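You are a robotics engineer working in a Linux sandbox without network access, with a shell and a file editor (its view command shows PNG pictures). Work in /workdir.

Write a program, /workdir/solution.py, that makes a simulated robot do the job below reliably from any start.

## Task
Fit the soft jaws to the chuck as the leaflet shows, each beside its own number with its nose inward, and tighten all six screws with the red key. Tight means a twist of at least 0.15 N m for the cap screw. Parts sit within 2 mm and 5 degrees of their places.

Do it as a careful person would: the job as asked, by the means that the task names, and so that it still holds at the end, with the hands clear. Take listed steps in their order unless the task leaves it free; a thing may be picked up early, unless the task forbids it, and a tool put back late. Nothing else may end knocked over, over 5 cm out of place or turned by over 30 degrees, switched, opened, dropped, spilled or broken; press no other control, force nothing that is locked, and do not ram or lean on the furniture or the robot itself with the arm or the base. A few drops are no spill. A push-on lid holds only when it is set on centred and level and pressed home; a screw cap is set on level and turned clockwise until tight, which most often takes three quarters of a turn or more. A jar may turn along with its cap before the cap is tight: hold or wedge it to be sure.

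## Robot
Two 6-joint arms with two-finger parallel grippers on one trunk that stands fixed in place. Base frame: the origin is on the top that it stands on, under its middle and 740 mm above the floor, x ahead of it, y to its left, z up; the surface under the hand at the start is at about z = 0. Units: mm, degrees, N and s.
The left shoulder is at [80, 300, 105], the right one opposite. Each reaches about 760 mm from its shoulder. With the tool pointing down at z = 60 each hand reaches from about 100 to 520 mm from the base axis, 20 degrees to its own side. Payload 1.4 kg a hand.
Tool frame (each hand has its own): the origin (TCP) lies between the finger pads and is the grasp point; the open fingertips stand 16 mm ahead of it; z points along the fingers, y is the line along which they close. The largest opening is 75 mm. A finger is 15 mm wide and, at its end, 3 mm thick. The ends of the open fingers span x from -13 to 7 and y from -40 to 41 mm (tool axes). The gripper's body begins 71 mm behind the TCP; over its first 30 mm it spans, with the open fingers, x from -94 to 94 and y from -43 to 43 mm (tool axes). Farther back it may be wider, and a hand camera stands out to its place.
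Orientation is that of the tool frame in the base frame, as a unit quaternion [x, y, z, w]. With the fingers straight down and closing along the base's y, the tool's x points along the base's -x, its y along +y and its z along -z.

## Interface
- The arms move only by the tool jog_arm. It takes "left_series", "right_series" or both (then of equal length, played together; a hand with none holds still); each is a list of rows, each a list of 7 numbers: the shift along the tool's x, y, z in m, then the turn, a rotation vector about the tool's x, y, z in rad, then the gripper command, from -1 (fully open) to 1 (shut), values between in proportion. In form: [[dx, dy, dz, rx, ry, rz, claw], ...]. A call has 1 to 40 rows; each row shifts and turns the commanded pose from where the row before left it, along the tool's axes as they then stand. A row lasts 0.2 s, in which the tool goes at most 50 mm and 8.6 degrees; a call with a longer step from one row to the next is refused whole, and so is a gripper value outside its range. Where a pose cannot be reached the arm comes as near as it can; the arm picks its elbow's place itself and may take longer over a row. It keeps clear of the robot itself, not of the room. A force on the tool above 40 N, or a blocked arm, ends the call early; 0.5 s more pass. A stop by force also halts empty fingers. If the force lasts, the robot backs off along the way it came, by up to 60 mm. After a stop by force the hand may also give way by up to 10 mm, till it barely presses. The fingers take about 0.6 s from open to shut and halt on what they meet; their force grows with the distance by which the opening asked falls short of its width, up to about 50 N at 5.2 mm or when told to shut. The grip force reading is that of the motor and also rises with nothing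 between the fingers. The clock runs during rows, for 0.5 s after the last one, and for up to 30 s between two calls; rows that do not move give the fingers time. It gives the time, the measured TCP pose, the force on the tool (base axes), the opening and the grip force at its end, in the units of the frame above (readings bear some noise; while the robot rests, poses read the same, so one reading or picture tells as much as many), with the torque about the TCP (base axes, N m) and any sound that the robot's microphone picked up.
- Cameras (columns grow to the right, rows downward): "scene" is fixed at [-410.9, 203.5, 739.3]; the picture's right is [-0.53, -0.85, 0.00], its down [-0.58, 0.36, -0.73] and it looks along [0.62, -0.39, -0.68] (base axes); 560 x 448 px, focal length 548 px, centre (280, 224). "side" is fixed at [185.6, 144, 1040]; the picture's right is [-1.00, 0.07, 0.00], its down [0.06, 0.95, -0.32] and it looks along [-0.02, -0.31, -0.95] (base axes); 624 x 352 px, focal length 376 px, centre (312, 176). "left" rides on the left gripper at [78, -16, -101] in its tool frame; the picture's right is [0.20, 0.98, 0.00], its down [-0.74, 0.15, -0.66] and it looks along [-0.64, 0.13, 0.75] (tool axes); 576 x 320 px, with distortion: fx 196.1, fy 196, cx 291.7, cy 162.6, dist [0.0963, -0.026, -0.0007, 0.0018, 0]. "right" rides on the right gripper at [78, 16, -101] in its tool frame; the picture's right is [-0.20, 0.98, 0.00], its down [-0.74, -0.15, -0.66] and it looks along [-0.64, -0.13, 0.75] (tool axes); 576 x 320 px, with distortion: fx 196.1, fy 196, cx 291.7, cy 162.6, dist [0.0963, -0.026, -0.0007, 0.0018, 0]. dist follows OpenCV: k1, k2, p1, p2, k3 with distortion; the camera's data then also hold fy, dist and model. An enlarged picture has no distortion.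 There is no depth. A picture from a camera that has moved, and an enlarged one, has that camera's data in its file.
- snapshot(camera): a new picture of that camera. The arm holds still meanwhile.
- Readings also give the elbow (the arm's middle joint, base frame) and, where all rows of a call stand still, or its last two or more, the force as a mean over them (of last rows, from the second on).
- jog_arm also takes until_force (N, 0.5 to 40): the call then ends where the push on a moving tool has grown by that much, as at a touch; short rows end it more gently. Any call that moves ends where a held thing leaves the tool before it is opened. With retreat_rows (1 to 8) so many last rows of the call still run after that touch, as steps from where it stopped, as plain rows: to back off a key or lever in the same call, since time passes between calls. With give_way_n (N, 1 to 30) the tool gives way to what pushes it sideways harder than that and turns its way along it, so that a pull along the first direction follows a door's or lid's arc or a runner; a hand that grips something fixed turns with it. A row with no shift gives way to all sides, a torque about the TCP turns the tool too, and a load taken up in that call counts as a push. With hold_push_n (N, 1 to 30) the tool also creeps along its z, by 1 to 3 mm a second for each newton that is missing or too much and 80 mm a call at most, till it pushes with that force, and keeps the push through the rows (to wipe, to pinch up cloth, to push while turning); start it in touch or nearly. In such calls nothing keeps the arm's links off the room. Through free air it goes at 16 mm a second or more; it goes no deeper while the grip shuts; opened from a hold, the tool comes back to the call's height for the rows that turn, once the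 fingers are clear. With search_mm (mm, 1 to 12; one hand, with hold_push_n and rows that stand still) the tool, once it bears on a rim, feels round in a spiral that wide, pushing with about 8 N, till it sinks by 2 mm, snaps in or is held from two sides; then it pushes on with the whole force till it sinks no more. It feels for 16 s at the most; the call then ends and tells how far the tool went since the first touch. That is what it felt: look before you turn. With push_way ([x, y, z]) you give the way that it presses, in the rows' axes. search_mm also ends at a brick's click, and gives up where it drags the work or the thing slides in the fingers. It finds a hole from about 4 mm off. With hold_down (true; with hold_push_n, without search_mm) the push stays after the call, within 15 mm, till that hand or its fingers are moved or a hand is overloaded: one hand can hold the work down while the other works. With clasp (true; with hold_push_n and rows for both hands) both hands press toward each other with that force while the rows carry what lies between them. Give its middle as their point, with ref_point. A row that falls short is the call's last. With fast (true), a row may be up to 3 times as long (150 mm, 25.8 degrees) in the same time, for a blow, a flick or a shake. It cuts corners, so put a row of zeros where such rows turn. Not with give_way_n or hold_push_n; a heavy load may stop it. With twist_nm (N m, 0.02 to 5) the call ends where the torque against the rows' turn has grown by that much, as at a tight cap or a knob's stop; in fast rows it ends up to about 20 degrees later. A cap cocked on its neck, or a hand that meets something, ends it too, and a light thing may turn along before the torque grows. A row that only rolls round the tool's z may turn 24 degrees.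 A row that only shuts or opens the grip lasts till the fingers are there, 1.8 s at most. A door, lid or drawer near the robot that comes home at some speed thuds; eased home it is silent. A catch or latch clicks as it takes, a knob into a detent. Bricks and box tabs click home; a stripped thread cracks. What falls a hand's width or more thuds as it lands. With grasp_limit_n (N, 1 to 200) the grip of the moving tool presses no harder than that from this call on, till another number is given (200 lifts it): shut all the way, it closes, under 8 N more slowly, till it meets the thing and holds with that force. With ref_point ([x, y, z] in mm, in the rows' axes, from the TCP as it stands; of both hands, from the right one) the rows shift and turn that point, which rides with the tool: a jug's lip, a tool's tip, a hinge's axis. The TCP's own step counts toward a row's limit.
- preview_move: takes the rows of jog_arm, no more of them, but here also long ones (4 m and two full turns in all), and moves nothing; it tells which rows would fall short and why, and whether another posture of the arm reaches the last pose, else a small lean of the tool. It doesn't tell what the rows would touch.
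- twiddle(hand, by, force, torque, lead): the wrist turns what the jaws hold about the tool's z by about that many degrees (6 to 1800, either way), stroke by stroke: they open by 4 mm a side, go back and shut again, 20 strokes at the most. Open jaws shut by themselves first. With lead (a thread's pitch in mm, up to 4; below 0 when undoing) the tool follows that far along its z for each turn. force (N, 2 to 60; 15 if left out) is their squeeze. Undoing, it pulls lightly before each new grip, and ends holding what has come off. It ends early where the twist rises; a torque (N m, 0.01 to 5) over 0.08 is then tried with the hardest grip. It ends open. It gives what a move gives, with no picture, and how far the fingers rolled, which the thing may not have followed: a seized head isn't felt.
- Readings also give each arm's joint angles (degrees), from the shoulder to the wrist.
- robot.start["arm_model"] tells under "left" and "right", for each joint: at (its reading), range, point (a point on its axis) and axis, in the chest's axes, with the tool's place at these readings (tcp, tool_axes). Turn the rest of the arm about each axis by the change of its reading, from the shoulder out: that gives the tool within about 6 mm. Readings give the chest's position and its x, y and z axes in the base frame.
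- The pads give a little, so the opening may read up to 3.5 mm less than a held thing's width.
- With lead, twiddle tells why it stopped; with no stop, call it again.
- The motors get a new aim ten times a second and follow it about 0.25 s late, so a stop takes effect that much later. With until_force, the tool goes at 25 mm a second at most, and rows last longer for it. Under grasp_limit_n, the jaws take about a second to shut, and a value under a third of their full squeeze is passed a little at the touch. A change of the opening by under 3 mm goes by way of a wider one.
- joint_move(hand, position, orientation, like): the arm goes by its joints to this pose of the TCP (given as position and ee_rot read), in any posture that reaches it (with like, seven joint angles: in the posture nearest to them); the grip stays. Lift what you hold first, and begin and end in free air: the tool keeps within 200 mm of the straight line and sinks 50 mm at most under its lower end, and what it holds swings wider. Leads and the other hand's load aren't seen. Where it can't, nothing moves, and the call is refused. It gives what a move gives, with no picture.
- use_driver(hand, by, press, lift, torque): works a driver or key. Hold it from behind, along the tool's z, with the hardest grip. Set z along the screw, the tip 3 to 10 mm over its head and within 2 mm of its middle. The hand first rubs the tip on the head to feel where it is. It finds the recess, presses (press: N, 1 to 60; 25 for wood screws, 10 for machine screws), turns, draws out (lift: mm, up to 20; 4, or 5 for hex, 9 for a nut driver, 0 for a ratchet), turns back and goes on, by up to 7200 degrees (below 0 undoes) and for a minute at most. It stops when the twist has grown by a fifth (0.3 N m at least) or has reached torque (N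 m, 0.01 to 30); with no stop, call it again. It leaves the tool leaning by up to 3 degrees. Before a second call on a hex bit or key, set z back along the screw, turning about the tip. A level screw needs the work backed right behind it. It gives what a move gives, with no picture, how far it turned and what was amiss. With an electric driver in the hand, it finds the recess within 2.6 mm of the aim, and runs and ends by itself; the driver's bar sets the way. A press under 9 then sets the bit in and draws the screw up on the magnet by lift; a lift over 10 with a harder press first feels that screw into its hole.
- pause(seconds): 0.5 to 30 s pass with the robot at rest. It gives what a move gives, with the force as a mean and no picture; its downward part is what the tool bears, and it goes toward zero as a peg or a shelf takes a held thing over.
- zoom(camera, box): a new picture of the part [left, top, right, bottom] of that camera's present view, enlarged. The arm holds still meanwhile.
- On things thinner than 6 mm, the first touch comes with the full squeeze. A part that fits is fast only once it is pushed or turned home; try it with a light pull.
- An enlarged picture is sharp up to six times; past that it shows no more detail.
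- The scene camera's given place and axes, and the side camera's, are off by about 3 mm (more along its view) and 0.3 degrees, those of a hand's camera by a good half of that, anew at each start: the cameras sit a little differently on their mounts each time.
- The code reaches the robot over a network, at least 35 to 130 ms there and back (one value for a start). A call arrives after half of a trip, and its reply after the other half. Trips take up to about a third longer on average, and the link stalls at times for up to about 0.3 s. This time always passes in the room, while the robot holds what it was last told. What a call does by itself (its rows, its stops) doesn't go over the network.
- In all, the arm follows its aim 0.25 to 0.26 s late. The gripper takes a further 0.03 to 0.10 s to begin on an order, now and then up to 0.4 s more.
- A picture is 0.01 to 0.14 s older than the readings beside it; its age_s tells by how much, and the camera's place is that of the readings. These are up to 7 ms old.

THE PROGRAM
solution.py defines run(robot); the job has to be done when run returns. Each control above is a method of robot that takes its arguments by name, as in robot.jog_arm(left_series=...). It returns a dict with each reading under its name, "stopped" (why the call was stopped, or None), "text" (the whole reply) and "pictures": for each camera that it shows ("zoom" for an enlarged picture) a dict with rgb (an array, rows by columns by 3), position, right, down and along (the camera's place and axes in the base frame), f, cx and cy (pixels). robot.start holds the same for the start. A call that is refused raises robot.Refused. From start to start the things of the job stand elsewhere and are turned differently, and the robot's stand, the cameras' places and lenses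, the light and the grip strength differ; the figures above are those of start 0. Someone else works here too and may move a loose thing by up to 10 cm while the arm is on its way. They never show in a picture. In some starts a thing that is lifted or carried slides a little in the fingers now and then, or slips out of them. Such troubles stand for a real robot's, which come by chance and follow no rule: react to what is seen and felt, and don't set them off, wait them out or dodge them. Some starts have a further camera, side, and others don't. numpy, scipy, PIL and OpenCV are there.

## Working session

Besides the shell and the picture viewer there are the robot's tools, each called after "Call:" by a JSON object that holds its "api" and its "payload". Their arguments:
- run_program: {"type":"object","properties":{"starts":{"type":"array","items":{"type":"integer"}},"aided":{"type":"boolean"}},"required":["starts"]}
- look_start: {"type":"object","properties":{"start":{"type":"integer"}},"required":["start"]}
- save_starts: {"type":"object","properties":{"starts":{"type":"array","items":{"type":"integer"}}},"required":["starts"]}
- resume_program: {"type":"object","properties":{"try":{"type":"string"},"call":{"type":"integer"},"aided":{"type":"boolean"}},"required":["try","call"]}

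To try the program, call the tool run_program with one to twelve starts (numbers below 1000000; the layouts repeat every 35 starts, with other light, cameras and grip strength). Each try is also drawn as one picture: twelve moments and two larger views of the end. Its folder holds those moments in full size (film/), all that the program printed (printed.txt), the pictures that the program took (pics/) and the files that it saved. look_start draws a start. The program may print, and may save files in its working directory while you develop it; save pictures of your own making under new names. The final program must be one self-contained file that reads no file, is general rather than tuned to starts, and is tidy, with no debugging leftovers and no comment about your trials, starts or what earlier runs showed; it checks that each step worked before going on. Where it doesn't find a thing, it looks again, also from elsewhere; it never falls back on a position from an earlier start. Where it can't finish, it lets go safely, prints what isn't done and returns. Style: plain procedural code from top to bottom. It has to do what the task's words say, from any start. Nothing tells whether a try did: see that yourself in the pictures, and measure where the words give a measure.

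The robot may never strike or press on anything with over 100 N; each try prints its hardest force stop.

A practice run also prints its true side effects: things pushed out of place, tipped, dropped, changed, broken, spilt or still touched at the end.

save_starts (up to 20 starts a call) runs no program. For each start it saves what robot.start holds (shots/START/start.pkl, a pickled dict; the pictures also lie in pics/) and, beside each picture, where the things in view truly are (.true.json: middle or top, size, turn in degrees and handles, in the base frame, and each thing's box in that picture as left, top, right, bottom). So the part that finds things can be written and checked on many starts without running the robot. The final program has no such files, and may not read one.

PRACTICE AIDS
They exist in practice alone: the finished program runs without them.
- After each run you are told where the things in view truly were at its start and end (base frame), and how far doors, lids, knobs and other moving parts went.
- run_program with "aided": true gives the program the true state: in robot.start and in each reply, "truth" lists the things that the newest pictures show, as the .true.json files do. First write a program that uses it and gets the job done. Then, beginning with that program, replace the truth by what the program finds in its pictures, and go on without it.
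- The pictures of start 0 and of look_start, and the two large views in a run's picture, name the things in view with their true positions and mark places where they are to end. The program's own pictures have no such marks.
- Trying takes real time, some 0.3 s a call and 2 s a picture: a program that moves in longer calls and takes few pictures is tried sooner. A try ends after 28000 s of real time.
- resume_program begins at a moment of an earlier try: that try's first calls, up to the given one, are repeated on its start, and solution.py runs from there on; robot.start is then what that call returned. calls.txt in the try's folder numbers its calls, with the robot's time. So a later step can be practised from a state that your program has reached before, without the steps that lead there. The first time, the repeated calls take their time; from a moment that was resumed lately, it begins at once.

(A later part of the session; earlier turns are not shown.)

```bash
cd /workdir; cat dev/m2.py dev/m3.py
```

```text
from m1 import *

# ---------------------------------------------------------------- fitting outlines to pictures
# An outline is an array with a row per edge point: place, tangent, outward direction, the colour
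# weights by which the inside exceeds the outside (zeros: any contrast), and the normal of its face.

DARK, LIGHT, ANY = (-.33, -.34, -.33), (.33, .34, .33), (0, 0, 0)
HUES = [(1, -.7, -.3), (.5, .5, -1), (-1, .2, .8)]


def edge_rows(places, tangents, outward, colour, face):
    places = np.atleast_2d(places)
    return np.hstack([np.broadcast_to(np.asarray(a, float), places.shape) for a in (places, tangents, outward, colour, face)])


def ring(middle, radius, colour, n=24, start=0, end=360, face=UP):
    a = (start + (end - start) * (np.arange(n) + .5) / n) * DEG
    out = np.c_[np.cos(a), np.sin(a), 0 * a]
    return edge_rows(np.array(middle) + radius * out, np.cross(UP, out), out, colour, face)


def segment(a, b, outward, colour, n=6, face=(0, 0, 0)):
    a, b = np.array(a, float), np.array(b, float)
    return edge_rows(a + (b - a) * (np.arange(n)[:, None] + 1) / (n + 1), unit(b - a), outward, colour, face)


def patch(middle, u, v, colour, n=6, sides=(0, 1, 2, 3)):
    """The border of a rectangle with half sides u and v; it faces along u x v."""
    middle, u, v = (np.array(a, float) for a in (middle, u, v))
    borders = [(u, v), (v, u), (-u, v), (-v, u)]
    return np.vstack([segment(middle + o - t, middle + o + t, unit(o), colour, n, unit(np.cross(u, v))) for o, t in [borders[k] for k in sides]])


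def barrel(eye, radius, low, high, colour, n=8):
    """The two silhouette lines of a cylinder about the z axis, seen from eye."""
    toward = np.arctan2(eye[1], eye[0]) / DEG
    half = np.arccos(min(1, radius / max(np.hypot(eye[0], eye[1]), 1e-6))) / DEG
    return np.vstack([segment(polar(radius, a, low), polar(radius, a, high), polar(1, a), colour, n) for a in (toward - half, toward + half)])


def pixels(picture, X):
    return picture.f * X[..., :2] / np.maximum(X[..., 2:], 10) + [picture.cx - .5, picture.cy - .5]


def project(picture, points):
    return pixels(picture, apply(inverse(picture.pose), points))


def rays(picture, u):
    u = np.asarray(u, float)
    d = np.concatenate([(u - [picture.cx - .5, picture.cy - .5]) / picture.f, np.ones(u.shape[:-1] + (1,))], -1)
    return unit(d @ picture.pose[:3, :3].T)


def at_height(picture, u, z):
    d, eye = rays(picture, u), picture.pose[:3, 3]
    return eye + d * (z - eye[2]) / np.minimum(d[..., 2:], -1e-3)


def sample(image, u):
    grid_u = u.reshape(u.shape[0], -1, 2).astype("f4")
    return cv2.remap(image, grid_u[..., 0], grid_u[..., 1], cv2.INTER_LINEAR, borderMode=cv2.BORDER_REPLICATE).reshape(*u.shape[:-1], -1)


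def in_sight(picture, X):
    """Which points of the camera's frame lie in the picture and are not behind the hand."""
    u = pixels(picture, X)
    h, w = picture.rgb.shape[:2]
    ok = (X[..., 2] > 20) & (u[..., 0] > 3) & (u[..., 0] < w - 4) & (u[..., 1] > 3) & (u[..., 1] < h - 4)
    ok[ok] = picture.hidden[u[ok][:, 1].astype(int), u[ok][:, 0].astype(int)] == 0
    return ok


def lay_outline(picture, T, outline):
    """The outline's points that the picture can show: rows, their numbers, pixels and outward normals."""
    C = inverse(picture.pose) @ T
    eye = inverse(C)[:3, 3]
    rows = outline(eye) if callable(outline) else outline
    X = apply(C, rows[:, :3])
    faced = (unit(eye - rows[:, :3]) * rows[:, 12:]).sum(1) >= .12 * np.abs(rows[:, 12:]).max(1)
    index = np.nonzero(faced & in_sight(picture, X))[0]
    rows, X = rows[index], X[index]
    u = pixels(picture, X)
    along, out = (pixels(picture, X + .05 * rows[:, k:k + 3] @ C[:3, :3].T) - u for k in (3, 6))
    normal = unit(along[:, ::-1] * [1, -1])
    return rows, index, u, normal * np.where((normal * out).sum(1) < 0, -1, 1)[:, None]


def contrast(change, colour, share):
    return np.where(np.abs(colour).sum(1)[:, None] > 0, np.einsum("nkc,nc->nk", change, colour), share * np.linalg.norm(change, axis=2))


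def blurred(picture, sigma):
    if sigma not in picture.blurs:
        picture.blurs[sigma] = cv2.GaussianBlur(picture.rgb.astype("f4"), (0, 0), sigma)
    return picture.blurs[sigma]


def find_edges(picture, u, normal, colour, reach):
    """Distance along each normal to the best edge within reach, and its strength."""
    s = np.arange(-int(reach * 2) - 3, int(reach * 2) + 4) / 2
    line, side = u[:, None] + s[None, :, None] * normal[:, None], 1.5 * (normal[:, ::-1] * [1, -1])[:, None]
    profile = sum(sample(blurred(picture, 1.), line + k * side) for k in (-1, 0, 1)) / 3
    g, s = contrast((profile[:, :-4] - profile[:, 4:]) / 2, colour, .58), s[2:-2]
    peak = (g[:, 1:-1] >= g[:, :-2]) & (g[:, 1:-1] > g[:, 2:])
    merit = np.sqrt(np.maximum(g[:, 1:-1], 0)) * (1 - .5 * (s[1:-1] / (reach + .5)) ** 2)
    k, i = np.argmax(np.where(peak, merit, -1), axis=1) + 1, np.arange(len(u))
    a, b, c, peak = g[i, k - 1], g[i, k], g[i, k + 1], peak[i, k - 1]
    return s[k] + peak * .25 * (a - c) / np.minimum(a - 2 * b + c, -1e-6), b * peak


def edge_slopes(picture, T, places, targets, normal):
    """Pixel misses of outline points, and how they change with a small move of the thing."""
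    C = inverse(picture.pose) @ T
    X = apply(C, places)
    g = (picture.f / X[:, 2:] * np.c_[normal, -(normal * X[:, :2]).sum(1) / X[:, 2]]) @ C[:3, :3]
    return ((targets - pixels(picture, X)) * normal).sum(1), np.c_[g, np.cross(places, g)]


def fit(pictures, prior, outline, spread, start=None, reaches=(9, 6, 4, 2.5, 2.5), weak=1.2):
    """The pose that lays the outline on the pictures' edges. spread: trust in the prior (mm, degrees)."""
    T = prior if start is None else start
    trust = np.diag(1 / np.r_[spread[:3], np.array(spread[3:]) * DEG] ** 2)
    for reach in reaches:
        found, shown = [], 0
        for picture in pictures:
            rows, index, u, normal = lay_outline(picture, T, outline)
            shown += len(rows)
            if len(rows):
                s, strength = find_edges(picture, u, normal, rows[:, 9:12], reach)
                k = strength > weak
                found.append((picture, rows[k, :3], (u + s[:, None] * normal)[k], normal[k], np.minimum(strength[k] / (4 * weak), 1), index[k]))
        if sum(len(f[1]) for f in found) < 6:
            return Bag(pose=T, share=0., count=0, shown=shown, doubt=np.full(6, 99.), found=[])
        for k in range(4):
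            H, b, misses = trust.copy(), -trust @ between(prior, T), []
            for picture, places, targets, normal, weight, _ in found:
                miss, J = edge_slopes(picture, T, places, targets, normal)
                weight = weight / (1 + (miss / (reach * (.4 if k else .8))) ** 2) ** 2
                H += J.T @ (J * weight[:, None])
                b += J.T @ (weight * miss)
                misses.append(miss)
            T = T @ nudge(np.linalg.solve(H, b))
    count = int((np.abs(np.concatenate(misses)) < 1.2).sum())
    return Bag(pose=T, share=count / shown, count=count, shown=shown, found=found, information=H,
               doubt=np.sqrt(np.diag(np.linalg.inv(H))) / [1, 1, 1, DEG, DEG, DEG])


def slide(picture, poses, outline, span, level=None):
    """Of these poses, each slid over the picture by up to span pixels, the best on its edges: (score, pose)."""
    sigma = max(1., round(span / 12))
    image = blurred(picture, sigma)
    slope = [cv2.Sobel(image, -1, 1 - k, k) * (sigma / 8) * (picture.hidden == 0)[..., None] for k in (0, 1)]
    for g in slope:
        g[[0, -1]] = g[:, [0, -1]] = 0
    steps = np.arange(-np.ceil(span / sigma), np.ceil(span / sigma) + 1) * sigma
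    shifts = np.c_[tuple(grid(steps, steps))]
    best, eye = (-1., poses[0]), picture.pose[:3, 3]
    open_view = Bag(**{**vars(picture), "hidden": np.zeros_like(picture.hidden)})
    for T in poses:
        rows, _, u, normal = lay_outline(open_view, T, outline)
        if len(rows) < 8:
            continue
        where = u[:, None] + shifts
        change = -sum(sample(slope[k], where) * normal[:, k, None, None] for k in (0, 1))
        score = np.tanh(contrast(change, rows[:, 9:12], .3) / 5).sum(0) / (len(rows) + 8)
        k = np.argmax(score)
        if score[k] > best[0]:
            middle = apply(T, rows[:, :3].mean(0))
            target = project(picture, middle) + shifts[k]
            moved = eye + rays(picture, target) * np.linalg.norm(middle - eye) if level is None else at_height(picture, target, middle[2])
            best = score[k], shifted(T, moved - middle)
    return best


def hand_shapes(gap):
    """Convex pieces of the hand, in the tool's frame."""
    finger = np.array([[6, 0, 17], [6, 3, 17], [-6, 0, 17], [-6, 3, 17], [7, 0, -50], [7, 23, -50], [-60, 0, -27], [-60, 16, -27], [-97, 0, -42], [-97, 23, -42], [-97, 23, -55], [-97, 0, -55]], float) + [0, gap / 2, 0]
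    wide = max(43, gap / 2 + 24)
    return [finger, finger * [1, -1, 1], np.c_[tuple(grid([-97, 8], [-wide, wide], [-76, -50]))]]


def cover(picture, points, margin=0, mask=None):
    """Mark the convex hull of these points as hidden."""
    mask = picture.hidden if mask is None else mask
    hull = cv2.convexHull(np.clip(project(picture, points), -8000, 8000).round().astype("i4"))
    cv2.fillConvexPoly(mask, hull, 1)
    if margin:
        cv2.polylines(mask, [hull], True, 1, 2 * int(margin) + 1)


def prepare(picture, mount=None):
    picture.blurs, picture.hidden = {}, np.zeros(picture.rgb.shape[:2], "u1")
    if mount is not None:
        for shape in hand_shapes(picture.gap):
            cover(picture, apply(picture.pose @ inverse(mount), shape), 2 + picture.f / 110)
    return picture


def drum(eye, radius, low, high, colour, n=8, ends=(1, 1), chamfer=0.):
    """The silhouette of a cylinder about the z axis, with its lower and upper end where asked."""
    toward = np.arctan2(eye[1], eye[0]) / DEG
    rows = [barrel(eye, radius, low, high, colour, n)]
    for z, wanted, near in ((low, ends[0], eye[2] > low), (high, ends[1], eye[2] < high)):
        if wanted:
            middle = toward + (0 if near else 180)
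            rows.append(ring((0, 0, z), radius - chamfer, colour, 10, middle - 75, middle + 75, (0, 0, 0)))
    return np.vstack(rows)


def unless_overlapped(rows, eye, inside):
    """Turn away the rows whose line of sight passes through another piece."""
    way = unit(rows[:, :3] - eye)
    crossed = inside(rows[:, None, :3] + np.arange(-45, 45, 1.5)[:, None] * way[:, None]).any(1)
    rows[crossed, 12:] = way[crossed]
    return rows


def in_drum(radius, low, high):
    return lambda P: (P[..., 0] ** 2 + P[..., 1] ** 2 < radius ** 2) & (P[..., 2] > low) & (P[..., 2] < high)


def rounded_box(eye, middle, half, radius, colour, counts):
    """The silhouette lines of a box with rounded edges."""
    core, rows = np.array(half, float) - radius, []
    for k in range(3):
        i, j, axis = (k + 1) % 3, (k + 2) % 3, np.eye(3)[k]
        for si, sj in zip(*grid((-1, 1), (-1, 1))):
            corner = np.zeros(3)
            corner[i], corner[j] = si * core[i], sj * core[j]
            view = (eye - middle - corner) * (1 - axis)
            out = unit(np.cross(axis, view))
            out *= np.sign(out[i] * si + out[j] * sj)
            lean = radius / np.linalg.norm(view)
            out = out * np.sqrt(1 - lean ** 2) + unit(view) * lean
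            on_rim = out[i] * si > -.02 and out[j] * sj > -.02
            place = middle + corner + radius * out
            rows.append(segment(place - axis * (core[k] + 1), place + axis * (core[k] + 1), out, colour, counts[k], (0, 0, 0) if on_rim else -unit(view)))
    return np.vstack(rows)
from m2 import *

# ---------------------------------------------------------------- the things of the job
# Each thing has an outline for the cameras and solids (frame, half sides, corner radius) for the planner.

CHUCK_TOP, SEAT, HOLE = 55.5, 6.5, 13.
SCREW, SHANK, KEY = 35., 27., 110.
PLATE, BLOCK = 6., 20.
BLOCK_HOLES = np.c_[tuple(grid((-45, 0, 45), (-25, 25), (BLOCK,)))]
RED, TAN = HUES[0], (.8, .2, -1)


def solid(middle, half, radius=0., R=np.eye(3)):
    return frame(middle, R), np.array(half, float), radius


def post(radius, low, high):
    return solid((0, 0, (low + high) / 2), (radius, radius, (high - low) / 2), radius)


def rod(a, b, radius):
    way = unit(b - a)
    side = unit(np.cross(way, [.3, .9, .1]))
    return solid((a + b) / 2, (radius, radius, np.linalg.norm(b - a) / 2 + radius / 2), radius, np.c_[side, np.cross(way, side), way])


def make_chuck(pose):
    rows, solids = [], [post(82.5, -CHUCK_TOP, 0), solid((0, 0, PLATE / 2 - CHUCK_TOP), (95, 95, PLATE / 2))]
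    for k in range(3):
        rows += [patch(polar(62, 30 + 120 * k), (10, 0, 0), (0, 9, 0), HUES[k]), ring(polar(58, 78 + 120 * k), 7.5, DARK),
                 ring((0, 0, -.8), 82.5, ANY, 14, 120 * k + 14, 120 * k + 106)]
        rows += [ring(polar(r, 120 * k, 8), 3.45, DARK, 10) for r in (42, 68)]
        solids.append(solid(polar(55, 120 * k, 4), (28, 13, 4), 0, spin(2, 120 * k * DEG)))
    return Bag(kind="chuck", pose=pose, outline=np.vstack(rows), solids=solids)


def seat_of(chuck, k):
    return chuck.pose @ flat(*polar(55, 120 * k, SEAT), 120 * k + 180)


def make_jaw(k, pose):
    """Its origin lies under the middle between the holes; x points to the nose."""
    rows = [ring((x, 0, 30), 8, ANY, 16) for x in (-HOLE, HOLE)]
    rows += [patch((0, 0, 30), (4.8, 0, 0), (0, 9.9, 0), HUES[k]), patch((3.4, 0, 30), (29.6, 0, 0), (0, 13.1, 0), ANY, 8, (1, 2, 3)),
             patch((-26.1, 0, 17.3), (0, -12, 0), (0, 0, 11.8), HUES[k]), segment((43, -5, 24.5), (43, 5, 24.5), (1, 0, 0), ANY, 3, UP)]
    for s in (-1, 1):
        rows += [patch((0, s * 13.1, 16.5), (-s * 9, 0, 0), (0, 0, 8.9), HUES[k], 5),
                 segment((-26, s * 13.1, .6), (25, s * 13.1, .6), -UP, ANY, 6, (0, s, 0)),
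                 segment((-26.1, s * 13.1, 4), (-26.1, s * 13.1, 30), (-1, 0, 0), ANY, 5, (0, s, 0)),
                 segment((33, s * 13.1, 24.5), (43, s * 5, 24.5), (.6, s * .8, 0), ANY, 4, UP),
                 segment((33, s * 13.1, 4), (43, s * 5, 4), -UP, ANY, 4, (.6, s * .8, 0))]
    return Bag(kind="jaw", number=k, pose=pose, placed=False, outline=np.vstack(rows), solids=[solid((3.5, 0, 15), (29.5, 13, 15)), solid((34, 0, 14.5), (9, 9, 10.5), 5)])


def screw_outline(sunk, eye):
    """A screw with its tip at the origin, of which the lowest part may be out of sight."""
    if sunk > SHANK:
        return drum(eye, 6.5, sunk, SCREW, DARK, 5, (1, 1), .15)
    shank = drum(eye, 4., sunk, SHANK, DARK, 14, (sunk == 0, 0), .4)
    head = drum(eye, 6.5, SHANK, SCREW, DARK, 5, (1, 1), .15)
    return np.vstack([unless_overlapped(shank, eye, in_drum(7, SHANK - .5, SCREW)), unless_overlapped(head, eye, in_drum(4.5, 0, SHANK - 1))])


def make_screw(pose, sunk=0.):
    return Bag(kind="screw", pose=pose, sunk=sunk, placed=False, outline=partial(screw_outline, sunk), solids=[post(4, 0, SHANK), post(6.5, SHANK, SCREW)])


def key_outline(sunk, eye):
    """The key with its tip at the origin and its handle along x. Drawn out, it shows only the near end of its handle."""
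    middle, half = np.array([0, 0, KEY - 9.7]), np.array([40, 8.8, 9.7])

    def in_handle(P):
        return (np.abs(P - middle) < half).all(-1)
    handle = unless_overlapped(rounded_box(eye, middle, half, 4.8, RED, (14, 6, 6)), eye, in_drum(7.5, 79.5, 90))
    return np.vstack([handle if sunk else handle[handle[:, 0] < -18],
                      unless_overlapped(drum(eye, 7, 79.5, 90, RED, 5, (1, 0), .3), eye, in_handle),
                      unless_overlapped(barrel(eye, 3.3, sunk, 79, ANY, 24), eye, lambda P: in_handle(P) | in_drum(7.5, 79.5, 92)(P))])


def make_key(pose, sunk=0.):
    return Bag(kind="key", pose=pose, outline=partial(key_outline, sunk), solids=[post(3.5, 0, 80), post(7, 80, 92), solid((0, 0, KEY - 10), (40, 9, 10))])


def make_holder(key):
    return Bag(kind="holder", pose=key.pose @ frame(-10 * UP), solids=[solid((0, 0, 22), (24, 24, 23))])


def make_block(pose):
    """The wooden block with six holes for screws."""
    rows = [patch((0, 0, BLOCK), (68.5, 0, 0), (0, 49.5, 0), ANY, 12)] + [ring(hole, 4.2, DARK, 8) for hole in BLOCK_HOLES]
    return Bag(kind="block", pose=pose, outline=np.vstack(rows), solids=[solid((0, 0, BLOCK / 2), (70, 50, BLOCK / 2))])


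def make_leaflet(pose, berth):
    """A folded card that stands like a roof; its ridge runs along x."""
    return Bag(kind="leaflet", pose=pose, berth=berth, solids=[solid((0, s * 38, 130), (218, 10, 143), 0, spin(0, s * 20 * DEG)) for s in (-1, 1)])


def corners(thing, pose=None):
    """Points whose hull holds the thing."""
    points = []
    for T, half, radius in thing.solids:
        a, z = grid(np.arange(22.5, 360, 45) * DEG, (-half[2], half[2]))
        out = np.c_[np.cos(a), np.sin(a)]
        points.append(apply(T, np.c_[np.sign(out) * (half[:2] - radius) + 1.08 * radius * out, z]))
    return apply(thing.pose if pose is None else pose, np.vstack(points))


def middle_of(thing):
    points = corners(thing, np.eye(4))
    return apply(thing.pose, (points.min(0) + points.max(0)) / 2)


def cover_thing(picture, thing, margin=2.):
    for part in thing.solids:
        cover(picture, corners(Bag(pose=thing.pose, solids=[part])), margin * picture.f / 150)


def view(arm, points, pad=8, hide=()):
    """An enlarged picture of these points, with the hand, its load and the given things masked."""
    picture = prepare(look(arm, points, pad), arm.mount)
    for thing in hide:
        cover_thing(picture, thing)
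    return picture


def outline_points(thing):
    return apply(thing.pose, thing.outline[:, :3]) if thing.kind == "chuck" else corners(thing)


# ---------------------------------------------------------------- calibration
# The joints read a few degrees off. Sightings of one fixed thing from many sides tell by how much.

def note_sighting(arm, picture, found):
    seen = inverse(picture.pose) @ found.pose
    tool = inverse(arm.mount @ seen)
    lever = np.block([[tool[:3, :3], np.cross(tool[:3, 3], tool[:3, :3].T).T], [np.zeros((3, 3)), tool[:3, :3]]])
    scatter = 2 * np.linalg.inv(found.information) + lever @ np.diag([.4 ** 2] * 3 + [(.15 * DEG) ** 2] * 3) @ lever.T
    arm.samples.append((picture.q, seen, np.linalg.inv(np.linalg.cholesky(scatter))))


def calibrate(arm, thing, height):
    q, seen, whiten = (np.array(a) for a in zip(*arm.samples))
    x, y = thing.pose[:2, 3]
    guess = flat(x, y, height, yaw_of(thing.pose))
    spread = np.array([.3, 1, 1.5, 3, 3, 3, .01, .3, .3, .7, .7, .01, 2, 2, 2, .3, .3, .3, 50, 50, 5, 20])

    def misses(v, lenience):
        arm.bias, arm.sag = v[:6] * DEG, v[6:12] * DEG
        arm.mount = arm.stated_mount @ nudge(np.r_[v[12:15], v[15:18] * DEG])
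        thing.pose, arm.lift = guess @ flat(v[18], v[19], 0, v[21]), v[20]
        D = inverse(true_pose(arm, q) @ arm.mount @ seen) @ thing.pose
        e = np.einsum("nij,nj->ni", whiten, np.c_[D[:, :3, 3], turn_of(D[:, :3, :3])])
        size = np.linalg.norm(e, axis=1, keepdims=True)
        return np.r_[(e / np.sqrt(1 + lenience * size ** 2)).ravel(), v / spread]
    v = np.zeros(len(spread))
    for lenience in (0, 1 / 36):
        v = least_squares(misses, v, x_scale=spread, max_nfev=20, args=(lenience,)).x
    return np.sqrt(np.mean(misses(v, lenience)[:6 * len(q)] ** 2))
```

```bash
cd /workdir; cat dev/m4.py dev/m6.py
```

```text
from m3 import *

# ---------------------------------------------------------------- keeping clear


def hand_beads(arm, gap):
    """Balls (x, y, z, radius) that fill the hand, in the tool's frame."""
    beads = []
    for z, back in ((15.5, -6), (11, -12), (6, -18), (0, -25), (-8, -35), (-17, -47), (-27, -60), (-38, -92)):
        r = 1.5 + (15.5 - z) * .16
        beads += [(x, s * (gap / 2 + r), z, r) for s in (-1, 1) for x in np.linspace(back + r, 6.5 - r, 3 + (back < -20) + (back < -50))]
    wide = max(43, gap / 2 + 24) - 15
    beads += [(x, y, -61, 17) for x, y in zip(*grid(np.linspace(-82, -7, 4), np.linspace(-wide, wide, 4)))]
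    beads += [(-44, 0, z, 36) for z in (-100, -135, -170)]
    eye = arm.stated_mount[:3, 3]
    return np.array(beads + [(*(eye + [7, 0, -4]), 24), (45, eye[1], -112, 16), (12, eye[1] / 2, -112, 18)])


def thing_beads(thing, pose):
    beads = []
    for T, half, _ in thing.solids:
        axis, r = np.argmax(half), np.sort(half)[1]
        along = np.linspace(r - half[axis], half[axis] - r, int(half[axis] / max(r, 5)) + 2)
        beads.append(np.c_[apply(pose @ T, along[:, None] * np.eye(3)[axis]), np.full(len(along), r)])
    return np.vstack(beads)


def distance(points, things):
    """From each point to the nearest of these things, up to 100 mm."""
    flat_points = points.reshape(-1, 3)
    nearest = np.full(len(flat_points), 100.)
    for thing in things:
        hull = corners(thing)
        near = np.nonzero(((flat_points > hull.min(0) - 100) & (flat_points < hull.max(0) + 100)).all(1))[0]
        for T, half, radius in thing.solids:
            p = np.abs(apply(inverse(thing.pose @ T), flat_points[near])) - half
            a, b = p[:, 0] + radius, p[:, 1] + radius
            side = np.hypot(np.maximum(a, 0), np.maximum(b, 0)) + np.minimum(np.maximum(a, b), 0) - radius
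            d = np.hypot(np.maximum(side, 0), np.maximum(p[:, 2], 0)) + np.minimum(np.maximum(side, p[:, 2]), 0)
            nearest[near] = np.minimum(nearest[near], d - getattr(thing, "berth", 0))
    return nearest.reshape(points.shape[:-1])


def arm_beads(arm, q):
    """Balls along the links behind the hand, in the room."""
    T, shoulder, elbow, hinge, wrist, _ = forward(arm, q + arm.bias, True)
    places = [wrist, hinge] + [hinge + (elbow - hinge) * k / 4 for k in range(1, 5)] + [(elbow + shoulder) / 2]
    return np.stack(places, -2), np.array([42, 45, 40, 40, 40, 48, 45])


def arm_as_thing(arm):
    T, shoulder, elbow, hinge, wrist, _ = forward(arm, arm.q + arm.bias, True)
    hand = (T @ frame((0, 0, -90)), np.array([100., 65, 108]), 0.)
    return Bag(kind="arm", pose=np.eye(4), berth=25, solids=[rod(np.r_[arm.base, 0], shoulder, 50), rod(shoulder, elbow, 45), rod(elbow, hinge, 45), rod(hinge, wrist, 45), hand])


def make_mast():
    """The post that stands between the arms."""
    foot = np.array([-6., 0, 0])
    return Bag(kind="mast", pose=np.eye(4), berth=12, solids=[solid(foot + [0, 0, 35], (50, 50, 35), 50), rod(foot + [0, 0, 60], foot + [-115, 0, 480], 26)])


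def clearance(arm, q, gap=None, skip=(), load=True, floor=0.):
    """Room in mm between the arm at each of these joint readings and everything known."""
    q = np.atleast_2d(q)
    beads = hand_beads(arm, arm.gap if gap is None else gap)
    if arm.held and load:
        beads = np.vstack([beads, thing_beads(arm.held, arm.grip)])
    links, radii = arm_beads(arm, q)
    points = np.concatenate([apply(true_pose(arm, q), beads[:, :3]), links], 1)
    things = [t for t in arm.things if t is not arm.held and not any(t is s for s in skip)] + [arm_as_thing(arm.other)]
    own = np.hypot(np.linalg.norm(points[..., :2] - arm.base, axis=-1), np.maximum(points[..., 2] - arm.height, 0)) - 60
    own[:, len(beads):] = 200
    return (np.minimum(np.minimum(distance(points, things), points[..., 2] - floor), own) - np.r_[beads[:, 3], radii]).min(1)


def rate(arm, poses, gap=None, skip=(), load=True, floor=0.):
    """For each pose, the degrees to the joints' limits and the room around the arm (-99: out of reach)."""
    q = joints_for(arm, poses)
    spare = np.where(np.linalg.norm((true_pose(arm, q) - poses)[:, :3, 3], axis=1) < 1, room(q), -99)
    free = np.full(len(q), -99.)
    if (spare > 0).any():
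        free[spare > 0] = clearance(arm, q[spare > 0], gap, skip, load, floor)
    return spare, free


def span(a, b):
    return np.abs((a - b) * [2.5, 2.5, 2, 1.2, 1, .8]).max(-1) / DEG


def way_is_free(arm, a, b, margin, ends):
    """Near its ends a way need not be roomier than they are."""
    n = int(span(a, b) / 4) + 2
    s = np.linspace(0, 1, n + 1)[1:-1]
    need = np.minimum(margin, np.minimum(ends[0] - 2 + .2 * s * span(a, b), ends[1] - 2 + .2 * (1 - s) * span(a, b)))
    return (clearance(arm, a + s[:, None] * (b - a), floor=arm.floor) >= need).all()


def route(arm, goal, margin=22):
    """Joint aims that lead from here to the goal without touching anything."""
    ends = np.array([arm.q, goal])
    free = clearance(arm, ends, floor=arm.floor)
    if way_is_free(arm, arm.q, goal, margin, free):
        return [goal]
    rng, T = arm.dice, true_pose(arm, ends)
    raised = np.concatenate([frame(rng.normal(0, 12, (40, 3)) + rng.uniform(15, 130, (40, 1)) * UP) @ t for t in T])
    mixed = ends[0] + rng.uniform(-.1, 1.1, (220, 1)) * (ends[1] - ends[0]) + rng.normal(0, [15, 20, 20, 25, 15, 20], (220, 6)) * DEG
    nodes = np.clip(np.vstack([joints_for(arm, raised), mixed - [0, 15 * DEG, 0, 0, 0, 0]]), LOW + DEG, HIGH - DEG)
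    nodes = nodes[clearance(arm, nodes, floor=arm.floor) > margin + 3]
    nodes = nodes[np.argsort(span(nodes, ends[0]) + span(nodes, ends[1]))][:110]
    outward, inward = [], []
    for node in nodes:
        leaves, arrives = (way_is_free(arm, ends[k], node, margin, (free[k], 99)) for k in (0, 1))
        if leaves and arrives:
            return [node, goal]
        for a, b in [(node, b) for b in inward[:6] if leaves] + [(a, node) for a in outward[:6] if arrives]:
            if way_is_free(arm, a, b, margin, (99, 99)):
                return [a, b, goal]
        outward, inward = outward + [node] * int(leaves), inward + [node] * int(arrives)
    if margin > 8:
        return route(arm, goal, margin / 2)
    raise Trouble("no free way for the " + arm.hand + " arm")


# ---------------------------------------------------------------- moving


def eased(start, aims, pace):
    """The way through these aims in steps of about pace degrees that begin and end gently."""
    path = np.array([start] + list(aims))
    along = np.r_[0, np.cumsum(span(path[1:], path[:-1]) + 1e-6)]
    n = int(along[-1] / pace) + 3
    steps = np.minimum(np.minimum(np.arange(1, n + 1), np.arange(n, 0, -1)) / 2.5, 1)
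    at = np.union1d(np.cumsum(steps) / steps.sum() * along[-1] * (1 - 1e-9), along[1:-1])
    return np.stack([np.interp(at, along, path[:, j]) for j in range(6)], 1)


def heed(arm, share):
    """In free air the readings show how far the arm's aim has crept from where it is thought to be."""
    arm.aim = arm.aim + share * (arm.q + arm.way * SLACK - arm.aim)


def travel(arm, T):
    goal = np.clip(joints_for(arm, T), LOW, HIGH)
    for _ in range(3):
        stop = play(arm, eased(arm.aim, route(arm, goal), 9 if arm.held else 12))
        if not stop:
            return heed(arm, .7)
        dbg("travel stopped:", stop)
    raise Trouble("the " + arm.hand + " arm is blocked: " + stop)


def line(arm, A, B, step):
    """Joint readings along the straight way from A to B, about step mm or degrees apart."""
    v = between(A, B)
    n = int(np.ceil(max(np.linalg.norm(v[:3]), np.linalg.norm(v[3:]) / DEG, 1e-3) / step))
    return joints_for(arm, np.array([A @ nudge(v * k / n) for k in range(1, n + 1)]))


def levers(arm, q, point):
    """How a point of the tool moves (mm) and turns (rad) per radian of each joint."""
    T, moved = true_pose(arm, q), true_pose(arm, q + 1e-5 * np.eye(6))
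    return np.c_[apply(moved, np.array([point], float))[:, 0] - apply(T, point), turn_of(moved[:, :3, :3] @ T[:3, :3].T)].T / 1e-5


def pressing(arm, q, point):
    """The change of aim, a millimetre deep, that pushes this point of the tool straight down."""
    rise = levers(arm, q, point)[2]
    return -rise * GIVE / (rise ** 2 @ GIVE)


def with_lead(arm, path):
    """Aims that run ahead of the path by as much as the joints' friction holds them back."""
    aims, way, last = [], arm.way, arm.aim - arm.way * SLACK
    for q in path:
        way, last = np.clip(way + (q - last) / (.5 * SLACK), -1, 1), q
        aims.append(np.clip(q + way * SLACK, LOW - DEG, HIGH + DEG))
    return aims, way


def aimed_pose(arm):
    return true_pose(arm, arm.aim - arm.way * SLACK)


def follow(arm, path, **options):
    aims, way = with_lead(arm, path)
    stop = play(arm, aims, **options)
    arm.way = 0 * way if stop else way
    return stop


def glide(arm, T, step=8., **options):
    return follow(arm, line(arm, aimed_pose(arm), T, step), **options)


def settle(arm, T, point=(0, 0, 0), within=.8, tries=5):
    """Shake the joints free of their friction until this point of the tool rests where T puts it."""
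    goal = joints_for(arm, T)
    for k in range(tries):
        play(arm, [goal + a * SLACK for a in (1.8, -1.6, 1.3, -1.1, .9, -.7, 0)])
        arm.way = np.zeros(6)
        miss = apply(true_pose(arm), point) - apply(T, point)
        if np.linalg.norm(miss * [1, 1, .4]) < within:
            break
        heed(arm, .7 if k == 0 else .4)
    return miss


def set_gap(arm, gap, **options):
    arm.claw = float(np.clip(1 - gap / 37.5, -1, 1))
    return play(arm, [arm.aim] * 2, **options)
from m5 import *

# ---------------------------------------------------------------- holding things


def rate_stack(arm, poses, heights, gap, skip, floor=0.):
    """The least joint room and clearance over these heights above the poses."""
    ratings = np.array([rate(arm, shifted(poses, h * UP), gap, skip, False, floor) for h in heights])
    return ratings[:, 0].min(0), ratings[:, 1].min(0)


def merit(spare, free, enough=(12, 10)):
    return np.where((spare > 1.5) & (free > 1), np.minimum(spare / enough[0], 1) + np.minimum(free / enough[1], 1), -9)


def held_pose(arm):
    return true_pose(arm) @ arm.grip


def check_grip(arm, reach, spread, vague=np.zeros(6)):
    """Measure how the thing lies in the hand. Changes within vague (mm, degrees) are beyond what a picture tells."""
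    thing = arm.held
    thing.pose = held_pose(arm)
    picture = prepare(look(arm, corners(thing), 8), None if thing.kind == "key" else arm.mount)
    found = locate(picture, thing, [thing.pose], reach, spread, False)
    dbg("in hand", round(found.share, 2), found.count, between(thing.pose, found.pose) / D6, found.doubt, "gap", arm.gap)
    if found.share > .55:
        change, vague = between(thing.pose, found.pose), np.array(vague) * [1, 1, 1, DEG, DEG, DEG]
        arm.grip = arm.grip @ nudge(change - np.clip(change, -vague, vague))
    return found.share > .55


def close_on(arm, thing, pose, widths):
    """Shut the fingers on a thing that stands at this pose; their opening tells whether they have it."""
    before = arm.gap
    set_gap(arm, 0)
    dbg("grasp", thing.kind, arm.gap, arm.reading[arm.hand + "_grip_force"])
    if not widths[0] < arm.gap < widths[1]:
        set_gap(arm, before)
        glide(arm, shifted(aimed_pose(arm) @ frame((0, 0, -30)), 15 * UP))
        lose(arm, thing, "wasn't caught")
    arm.held, arm.grip, thing.width = thing, inverse(true_pose(arm)) @ pose, min(arm.gap, widths[0] + 3)


def let_go(arm, gap):
    arm.held.pose = held_pose(arm)
    arm.held = None
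    set_gap(arm, gap)


def tip_of(arm):
    return held_pose(arm)[:3, 3]


def held_yaw(arm, near):
    return near + wrap(yaw_of(held_pose(arm)) - near)


def station(place, yaw, push=0., lean=0., roll=0.):
    """A pose for the held thing, with the millimetres by which to push on it there."""
    return frame(place, spin(2, yaw * DEG) @ spin(1, lean * DEG) @ spin(0, roll * DEG)), push


def steer(arm, stations, **options):
    poses, pushes = zip(*stations)
    path = joints_for(arm, np.array(poses) @ inverse(arm.grip))
    if room(path).min() < -2.5:
        raise Trouble("the " + arm.held.kind + " can't be brought there")
    return follow(arm, [q + push * pressing(arm, q, arm.grip[:3, 3]) if push else q for q, push in zip(path, pushes)], **options)


def swing(place, start, end, pace, push=0.):
    return [station(place, yaw, push) for yaw in np.linspace(start, end, int(np.ceil(abs(end - start) / pace + .01)) + 1)[1:]]


def straight(arm, level, yaw, step=4.):
    """Stations straight up or down from where the tip is."""
    tip = tip_of(arm)
    return [station([*tip[:2], z], yaw) for z in np.linspace(tip[2], level, int(abs(level - tip[2]) / step) + 2)[1:]]


def feel_in(arm, mouth, yaw, reach):
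    """Rub the tip over the mouth of a hole, in a rosette, till it has dropped in."""
    steer(arm, [station(mouth + z * UP, yaw, push) for z, push in ((3, 0), (1, 1), (0, 4), (0, 8), (0, 8))])
    for k in range(7):
        tip = tip_of(arm)
        dbg("   feel", k, tip - mouth)
        if tip[2] < mouth[2] - 3.5:
            steer(arm, [station([*tip[:2], mouth[2] - z], yaw, 6) for z in (2, 4, 6, 7)])
            dbg("   deeper", tip_of(arm) - mouth)
            if tip_of(arm)[2] < mouth[2] - 8:
                return True
        if k < 6:
            phase = 30 * np.arange(18 * k + 1, 18 * k + 19)
            steer(arm, [station(mouth + polar(reach * (1 + k / 8) * np.sin(a * DEG), a / 4.6), yaw, 8) for a in phase])
    return False
```

```bash
cd /workdir; cat dev/m5.py
```

```text
from m4 import *

# ---------------------------------------------------------------- looking round


def wide_view(arm):
    return prepare(look(arm, box=[0, 0, *arm.size]), arm.mount)


def peaks(picture, colour, sigma, least, most=12):
    """Pixels of small patches that stand out in this colour, strongest first."""
    plane = picture.rgb.astype("f4") @ np.array(colour, "f4")
    if colour is DARK:
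        plane = -60 * np.log(15 - plane)
    blob = cv2.GaussianBlur(plane, (0, 0), sigma) - cv2.GaussianBlur(plane, (0, 0), 3 * sigma)
    blob[picture.hidden > 0] = 0
    width = 2 * int(2.5 * sigma) + 1
    v, u = np.nonzero((blob >= cv2.dilate(blob, np.ones((width, width)))) & (blob > least))
    order = np.argsort(-blob[v, u])[:most]
    return np.c_[u, v][order].astype(float)


def spot_chuck(picture):
    """The best place for the chuck that pairs of coloured labels suggest: (score, pose)."""
    chuck, best = make_chuck(np.eye(4)), (0., None)
    labels = [polar(62, 30 + 120 * k) for k in range(3)]
    spots = [at_height(picture, peaks(picture, HUES[k], 2.5, 14, 8), CHUCK_TOP) for k in range(3)]
    for k in range(3):
        known = labels[(k + 1) % 3] - labels[k]
        for a in spots[k]:
            for b in spots[(k + 1) % 3]:
                if abs(np.linalg.norm(b - a) / np.linalg.norm(known) - 1) < .25 and np.linalg.norm(a - picture.pose[:3, 3]) < 520:
                    yaw = (np.arctan2(*(b - a)[1::-1]) - np.arctan2(*known[1::-1])) / DEG
                    T = flat(*(a + b) / 2, yaw) @ frame(-labels[k] - known / 2)
                    found = fit([picture], T, chuck.outline, (20, 20, 20, 4, 4, 6), reaches=(6, 4, 2.5, 2))
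                    if found.count > best[0]:
                        best = found.count, found.pose
    return best


def table_map(pictures, middle, half, step, z=0.):
    """The pictures laid on a level plane: their colours (NaN where unseen) and the plane's points."""
    axis = np.arange(-half, half + 1, step)
    points = np.stack([*np.meshgrid(middle[0] + axis, middle[1] + axis), np.full((len(axis),) * 2, z)], -1)
    layers = []
    for picture in pictures:
        X = apply(inverse(picture.pose), points)
        layers.append(np.where(in_sight(picture, X)[..., None], sample(blurred(picture, 1.), pixels(picture, X)), np.nan))
    return np.array(layers), points


def spot_leaflet(pictures, chuck):
    """The card's foot is a long straight border between the table and white paper behind it."""
    layers, points = table_map(pictures, chuck.pose[:2, 3], 480, 4.)
    white, n = layers.min(-1), len(points)
    seen = np.isfinite(white)
    white = (np.nansum(white, 0) / np.maximum(seen.sum(0), 1)).astype("f4")
    planes = np.dstack([white, seen.any(0).astype("f4")])
    best = (0., None)
    for yaw in range(0, 360, 2):
        M = cv2.getRotationMatrix2D(((n - 1) / 2,) * 2, yaw, 1)
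        turned = cv2.warpAffine(planes, M, (n, n))

        def mean(width, dx, dy):
            box = np.roll(cv2.blur(turned, (width, 4)), (-dy, -dx), (0, 1))
            return box[..., 0] / np.maximum(box[..., 1], .01), box[..., 1]
        (paper, a), (table, b) = mean(105, 0, 3), mean(105, 0, -2)
        score = (paper - table) * np.minimum(np.minimum(a, b) / .7, 1)
        for side in (-1, 1):
            (inner, a), (outer, b) = mean(5, side * 49, 3), mean(5, side * 57, 3)
            score += .2 * (inner - outer) * np.minimum(a, b)
        score[:n // 2 + 20] = score[n // 2 + 70:] = 0
        v, u = np.unravel_index(np.argmax(score), score.shape)
        if score[v, u] > best[0]:
            best = score[v, u], flat(*chuck.pose[:2, 3], 0, yaw) @ frame((4 * (u - (n - 1) / 2), 4 * (v - (n - 1) / 2) + 96, 0))
    return best


def lookout(arm, heading, radius=180., roll=0.):
    return frame(np.r_[arm.base, 0] + polar(radius, heading, 195.), facing(heading, radius / 9 - 12) @ spin(2, roll * DEG))


def bearing_of(arm, point):
    return np.arctan2(*(np.asarray(point)[:2] - arm.base)[::-1]) / DEG


def of_kind(arm, *kinds):
    return [t for t in arm.things if t.kind in kinds]


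def locate(picture, thing, poses, reach, spread, level=True):
    """Search for the thing within reach (mm) of these poses, then fit it. spread as for fit."""
    scale = picture.f / np.linalg.norm(poses[0][:3, 3] - picture.pose[:3, 3])
    score, T = slide(picture, poses, thing.outline, reach * scale, level or None)
    coarse = max(4., reach * scale / 6)
    found = fit([picture], T, thing.outline, spread, reaches=(coarse, (coarse + 3) / 2, 3, 2.5, 2.5))
    found.score = score
    return found


def viewpoints(arm, point, spot, yaws, tilts, leans, margin):
    """Free poses from which the point lies at that spot of the tool's frame, with their joint readings."""
    yaw, tilt, lean = grid(bearing_of(arm, point) + np.array(yaws), tilts, leans)
    R = facing(yaw, tilt, lean)
    poses = frame(point - R @ np.array(spot, float), R)
    spare, free = rate(arm, poses, floor=arm.floor)
    poses = poses[(spare > 3) & (free > margin)]
    return poses, joints_for(arm, poses)


def spread_out(arm, poses, q, count):
    """That many of the poses, as unlike as can be, in an order that keeps the way short."""
    chosen = [np.argmin(span(q, arm.q))]
    while len(chosen) < min(count, len(q)):
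        chosen.append(np.argmax(np.min([np.linalg.norm((q - q[k]) * [1, 1.5, 1.5, 1, 1.2, .7], axis=1) for k in chosen], 0)))
    here, order = arm.q, []
    while chosen:
        order.append(chosen.pop(np.argmin(span(q[chosen], here))))
        here = q[order[-1]]
    return poses[order]


def sight(arm, thing, reach, hide=()):
    """Look at a thing that stands about where it is thought to be. Returns the picture and the fit."""
    picture = view(arm, outline_points(thing), 4 + reach, hide)
    return picture, locate(picture, thing, [thing.pose], reach, (reach, reach, reach, 4, 4, 5), False)


def calibrate_on(arm, thing, height, spot, count):
    point = apply(thing.pose, (0, 0, 0 if thing.kind == "chuck" else 20))
    poses, q = viewpoints(arm, point, spot, range(-105, 106, 15), (-10, 0, 10, 20, 30, 40, 50), (-25, -12, 0, 12, 25), 12)
    if len(poses) == 0:
        raise Trouble("no place to look at the " + thing.kind + " from")
    for T in spread_out(arm, poses, q, count):
        travel(arm, T)
        picture, found = sight(arm, thing, 14)
        dbg("cal", round(found.share, 2), found.count, between(thing.pose, found.pose)[:3], arm.q / DEG)
        if found.share > .55 and found.count > 70:
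            note_sighting(arm, picture, found)
            misfit = calibrate(arm, thing, height)
    dbg("calibrated", misfit, arm.bias / DEG, arm.sag / DEG, between(arm.stated_mount, arm.mount) / [1, 1, 1, DEG, DEG, DEG], thing.pose[:3, 3], yaw_of(thing.pose))


def find_chuck(arm):
    """Sweep the table with the hand's camera; find the chuck and the leaflet, and calibrate on the chuck."""
    here, pictures, chuck = true_pose(arm), [], None
    bearing, radius = bearing_of(arm, here[:3, 3]), np.linalg.norm(here[:2, 3] - arm.base)
    raised = frame(np.r_[arm.base, 0] + polar(radius - 15, bearing, max(here[2, 3], 150)), facing(bearing, 10))
    play(arm, eased(arm.aim, np.clip(joints_for(arm, np.array([raised, lookout(arm, bearing)])), LOW, HIGH), 12))
    for heading in (-45, -15, 10, 35, 60, 85):
        play(arm, eased(arm.aim, [joints_for(arm, lookout(arm, heading))], 12))
        pictures.append(wide_view(arm))
        count, T = spot_chuck(pictures[-1])
        if count > 130:
            chuck = make_chuck(T)
            picture, found = sight(arm, chuck, 5)
            note_sighting(arm, picture, found)
    if chuck is None:
        raise Trouble("the chuck isn't found")
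    calibrate(arm, chuck, CHUCK_TOP)
    leaflet = make_leaflet(np.eye(4), 25)
    arm.things += [chuck, leaflet]
    for berth in (25, 8):
        for picture in pictures:
            picture.pose = true_pose(arm, picture.q) @ arm.mount
        leaflet.pose, leaflet.berth = spot_leaflet(pictures, chuck)[1], berth
        dbg("leaflet", leaflet.pose[:2, 3], yaw_of(leaflet.pose))
        if berth == 25:
            calibrate_on(arm, chuck, CHUCK_TOP, (25, 0, 105), 9)
    return chuck


def park(arm):
    """Fold the arm away to its own side."""
    for heading in (70, 50, 90):
        try:
            return travel(arm, lookout(arm, heading if arm.hand == "left" else -heading, 170))
        except Trouble as trouble:
            dbg("park", trouble)


def behind(picture, points, things):
    """Which of these points are hidden by the things."""
    eye = picture.pose[:3, 3]
    return distance(points[:, None] + np.linspace(0, 1, 80)[:, None] * (eye - points[:, None]), things).min(1) < 0


def suspects(arm, picture, spots, height, far, screens):
    """The points at this height which these pixels show, unless too far off or behind things of those kinds."""
    points = at_height(picture, spots, height)
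    points = points[np.linalg.norm(points - picture.pose[:3, 3], axis=1) < far]
    return points[~behind(picture, points, of_kind(arm, "mast", "leaflet", *screens))]


def box_about(point, half, low=0, high=0):
    return point + np.c_[tuple(grid((-half, half), (-half, half), (low, high)))]


def hue_number(colour):
    """Which of the three label colours this is most like."""
    tint = colour - colour.mean(-1, keepdims=True)
    return np.argmax(tint @ unit(np.array([[1, -.42, -.58], [.55, .4, -.95], [-1, .1, .9]])).T, -1)


def spot_jaw(arm, picture, k):
    """Enlarge each patch of this jaw's colour until one proves to be the jaw."""
    spots = peaks(picture, HUES[k], 2., 9, 14)
    spots = spots[hue_number(blurred(picture, 1.)[spots[:, 1].astype(int), spots[:, 0].astype(int)]) == k]
    for point in suspects(arm, picture, spots, 22, 560, ("chuck", "block", "key", "holder", "jaw"))[:3]:
        close, jaw = view(arm, box_about(point, 55), 2), make_jaw(k, np.eye(4))
        found = locate(close, jaw, [flat(*point[:2], 0, yaw) for yaw in range(0, 360, 12)], 26, (20, 20, 10, 3, 3, 10))
        label = sample(blurred(close, 1.), project(close, apply(found.pose, np.c_[tuple(grid((-3, 3), (-8, 8), (30,)))]))[None])
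        dbg("jaw?", k, point, round(found.score, 2), round(found.share, 2), found.count, found.pose[:3, 3], round(yaw_of(found.pose)))
        if found.share > .62 and found.count > 45 and hue_number(label[0].mean(0)) == k:
            jaw.pose = flat(*at_height(close, project(close, apply(found.pose, 24 * UP)), 24)[:2], 0, yaw_of(found.pose))
            return arm.things.append(jaw)


def spot_jaws(arm, picture):
    for k in {0, 1, 2} - {jaw.number for jaw in of_kind(arm, "jaw")}:
        spot_jaw(arm, picture, k)
    return len(of_kind(arm, "jaw")) == 3


def spot_key(arm, picture):
    """Enlarge each red patch until one proves to be the key's handle, standing in its holder."""
    for point in suspects(arm, picture, peaks(picture, RED, 4., 8, 8), KEY, 750, ("chuck", "jaw"))[:3]:
        close, key, bearing = view(arm, box_about(point, 50, -80, 15), 2), make_key(np.eye(4), 36), bearing_of(arm, point)
        found = locate(close, key, [flat(*point[:2], 10, bearing + yaw) for yaw in range(-84, 90, 12)], 35, (30, 30, 3, 1.5, 1.5, 10))
        dbg("key?", point, round(found.score, 2), round(found.share, 2), found.count, found.pose[:3, 3], round(yaw_of(found.pose)))
        if found.share > .6 and found.count > 35:
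            key.pose = flat(*at_height(close, project(close, apply(found.pose, (0, 0, 90))), 100)[:2], 10, yaw_of(found.pose))
            arm.things[:] = [t for t in arm.things if t.kind != "holder"] + [key, make_holder(key)]
            return True
    return False


def spot_block(arm, picture):
    for point in suspects(arm, picture, peaks(picture, TAN, 11., 12, 4), BLOCK, 600, ("chuck", "jaw", "key", "holder"))[:2]:
        close, block = view(arm, box_about(point, 90), 2), make_block(np.eye(4))
        found = locate(close, block, [flat(*point[:2], 0, yaw) for yaw in range(0, 180, 6)], 40, (30, 30, 1, 1, 1, 10))
        dbg("block?", point, round(found.score, 2), round(found.share, 2), found.count, found.pose[:3, 3], round(yaw_of(found.pose)))
        if found.share > .5 and found.count > 40:
            block.pose = flat(*found.pose[:2, 3], 0, yaw_of(found.pose))
            return arm.things.append(block)


def rests(arm, point):
    """The ways in which a screw can stand, lean or lie about this point."""
    screws, ground = [], [0.]
    for chuck in of_kind(arm, "chuck"):
        out = np.abs(apply(inverse(chuck.pose), point)[:2]).max() - 95
        ground = [0.] * int(out > -12) + [PLATE] * int(out < 12)
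    for block in of_kind(arm, "block"):
        local = apply(inverse(block.pose), point)[:2]
        out = np.abs(local) - (70, 50)
        if np.linalg.norm(BLOCK_HOLES[:, :2] - local, axis=1).min() < 24:
            screws.append(make_screw(frame([*point[:2], PLATE]), BLOCK - PLATE))
        if abs(out.max()) < 28:
            ways = [yaw_of(block.pose) + (180 * (local[k] > 0), 270 - 180 * (local[k] < 0))[k] for k in (0, 1) if abs(out[k]) < 28]
            screws += [make_screw(flat(*point[:2], 16.5, way + more) @ frame(R=spin(1, 35 * DEG)) @ frame(-17.5 * UP)) for way in ways for more in (-20, 0, 20)]
        ground = ground * int(out.max() > -20) + [BLOCK] * int(out.max() < 5)
    for z in ground:
        screws += [make_screw(frame([*point[:2], z]))] * int(z < BLOCK)
        screws += [make_screw(flat(*point[:2], z + 5.4, yaw) @ frame(R=spin(1, 84 * DEG)) @ frame(-17.5 * UP)) for yaw in range(0, 360, 15)]
    return screws


def darkness(picture, screw):
    """How bright the brighter parts of the screw's axis are, against what lies beside it."""
    rows, _, u, normal = lay_outline(picture, screw.pose, screw.outline)
    axis = project(picture, apply(screw.pose, np.linspace(screw.sunk + 3, SCREW - 3, 12)[:, None] * UP))
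    inside, beside = (sample(blurred(picture, 1.5), p[None])[0].mean(1) for p in (axis, u + 5 * normal))
    return np.percentile(inside, 80) / np.median(beside) if len(u) else 9.


def make_out_screw(arm, pictures, point, reach):
    """The screw, standing, leaning or lying, that best explains these pictures of the point, if any does."""
    best = (0., None, None)
    for screw in rests(arm, point):
        scores, poses = zip(*[slide(p, [screw.pose], screw.outline, reach * p.f / np.linalg.norm(point - p.pose[:3, 3]), True) for p in pictures])
        score = np.mean(scores) + .06 * (screw.pose[2, 2] > .99) - .01 * np.linalg.norm((poses[0] - poses[-1])[:3, 3])
        if score > best[0]:
            best = score, screw, poses[-1]
    score, screw, pose = best
    if screw:
        found = locate(pictures[-1], screw, [pose], 2, (1.5, 1.5, 1.5, 1, 1, 1) if pose[2, 2] > .99 else (1.5, 1.5, 1.5, 6, 3, 1))
        screw.pose = found.pose
        dbg("screw?", point, "score %.2f share %.2f n %d dark %.2f tilt %.0f sunk %d" % (score, found.share, found.count, darkness(pictures[-1], screw), np.arccos(min(1, screw.pose[2, 2])) / DEG, screw.sunk), middle_of(screw))
        if found.share > .65 and found.count > 25 and darkness(pictures[-1], screw) < .6:
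            return screw


def stands_apart(picture, point):
    """Whether the dark patch at this point has lighter ground on most sides."""
    scale, image = picture.f / np.linalg.norm(point - picture.pose[:3, 3]), blurred(picture, 1.)
    light = sample(image, (project(picture, point) + polar(np.r_[0, np.full(16, 24 * scale)], 22.5 * np.arange(17))[:, :2])[None])[0].mean(1)
    return (light[1:] > 1.3 * light[0] + 3).sum() > 9


def spot_screws(arm, picture):
    """Enlarge each dark patch of about a screw's size."""
    for point in suspects(arm, picture, peaks(picture, DARK, 2.2, 12, 40), 20, 520, ("jaw", "key", "holder")):
        known = [Bag(pose=s.pose, solids=s.solids, berth=7) for s in of_kind(arm, "screw")]
        bodies = [Bag(pose=c.pose, solids=c.solids[:1]) for c in of_kind(arm, "chuck")]
        if len(known) < 6 and 90 < np.linalg.norm(point[:2] - arm.base) < 720 and stands_apart(picture, point) and not behind(picture, point[None], known + bodies)[0]:
            screw = make_out_screw(arm, [view(arm, box_about(point, 28), 2)], point, 14)
            if screw and distance(middle_of(screw), known) > 0:
                arm.things.append(screw)
    return len(of_kind(arm, "screw")) == 6


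def spot_tools(arm, picture):
    spot_jaws(arm, picture)
    if not of_kind(arm, "key"):
        spot_key(arm, picture)
    if not of_kind(arm, "block"):
        spot_block(arm, picture)
    return bool(of_kind(arm, "key") and of_kind(arm, "block"))


def survey(arm, middle, reach, spotter, stops):
    """Look over the table about a point, always from where most that is new shows, till the spotter has all it seeks."""
    off = np.c_[tuple(grid(*[np.arange(-reach, reach, 30)] * 2, (18,)))] + [*arm.dice.uniform(0, 30, 2), 0]
    points, away = off + [*middle[:2], 0], np.linalg.norm(off, axis=1) / reach
    hidden = (distance(points, arm.things) < 0) | (apply(inverse(of_kind(arm, "leaflet")[0].pose), points)[:, 1] > 60)
    chance = np.maximum(1 - away ** 2, 0) ** 2 * ~hidden
    heading, radius, roll = grid(range(-105, 121, 15) if arm.hand == "right" else range(-130, -39, 15), (170, 240, 310, 380), range(-90, 91, 45))
    poses = lookout(arm, heading + arm.dice.uniform(-5, 5), radius, roll)
    spare, free = rate(arm, poses, floor=arm.floor)
    poses = poses[(spare > 1) & (free > 15)]
    X = apply(inverse(poses @ arm.mount), points)
    blank = prepare(Bag(rgb=np.zeros(arm.size[::-1]), pose=arm.mount, gap=arm.gap, **arm.lens), arm.mount)
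    shown, q = in_sight(blank, X) & (np.linalg.norm(X, axis=2) < 460), joints_for(arm, poses)
    for _ in range(min(stops, len(poses))):
        k = np.argmax(shown @ chance / (1 + span(q, arm.q) / 400))
        travel(arm, poses[k])
        picture = wide_view(arm)
        dbg("lookout", arm.hand, poses[k][:3, 3], round(q[k, 5] / DEG), spotter.__name__, "%.1f of %.1f" % (shown[k] @ chance, chance.sum()))
        if spotter(arm, picture):
            return True
        chance[shown[k]] *= np.where(behind(picture, points[shown[k]], arm.things), .6, .12)
        shown[k] = False
    return False
```

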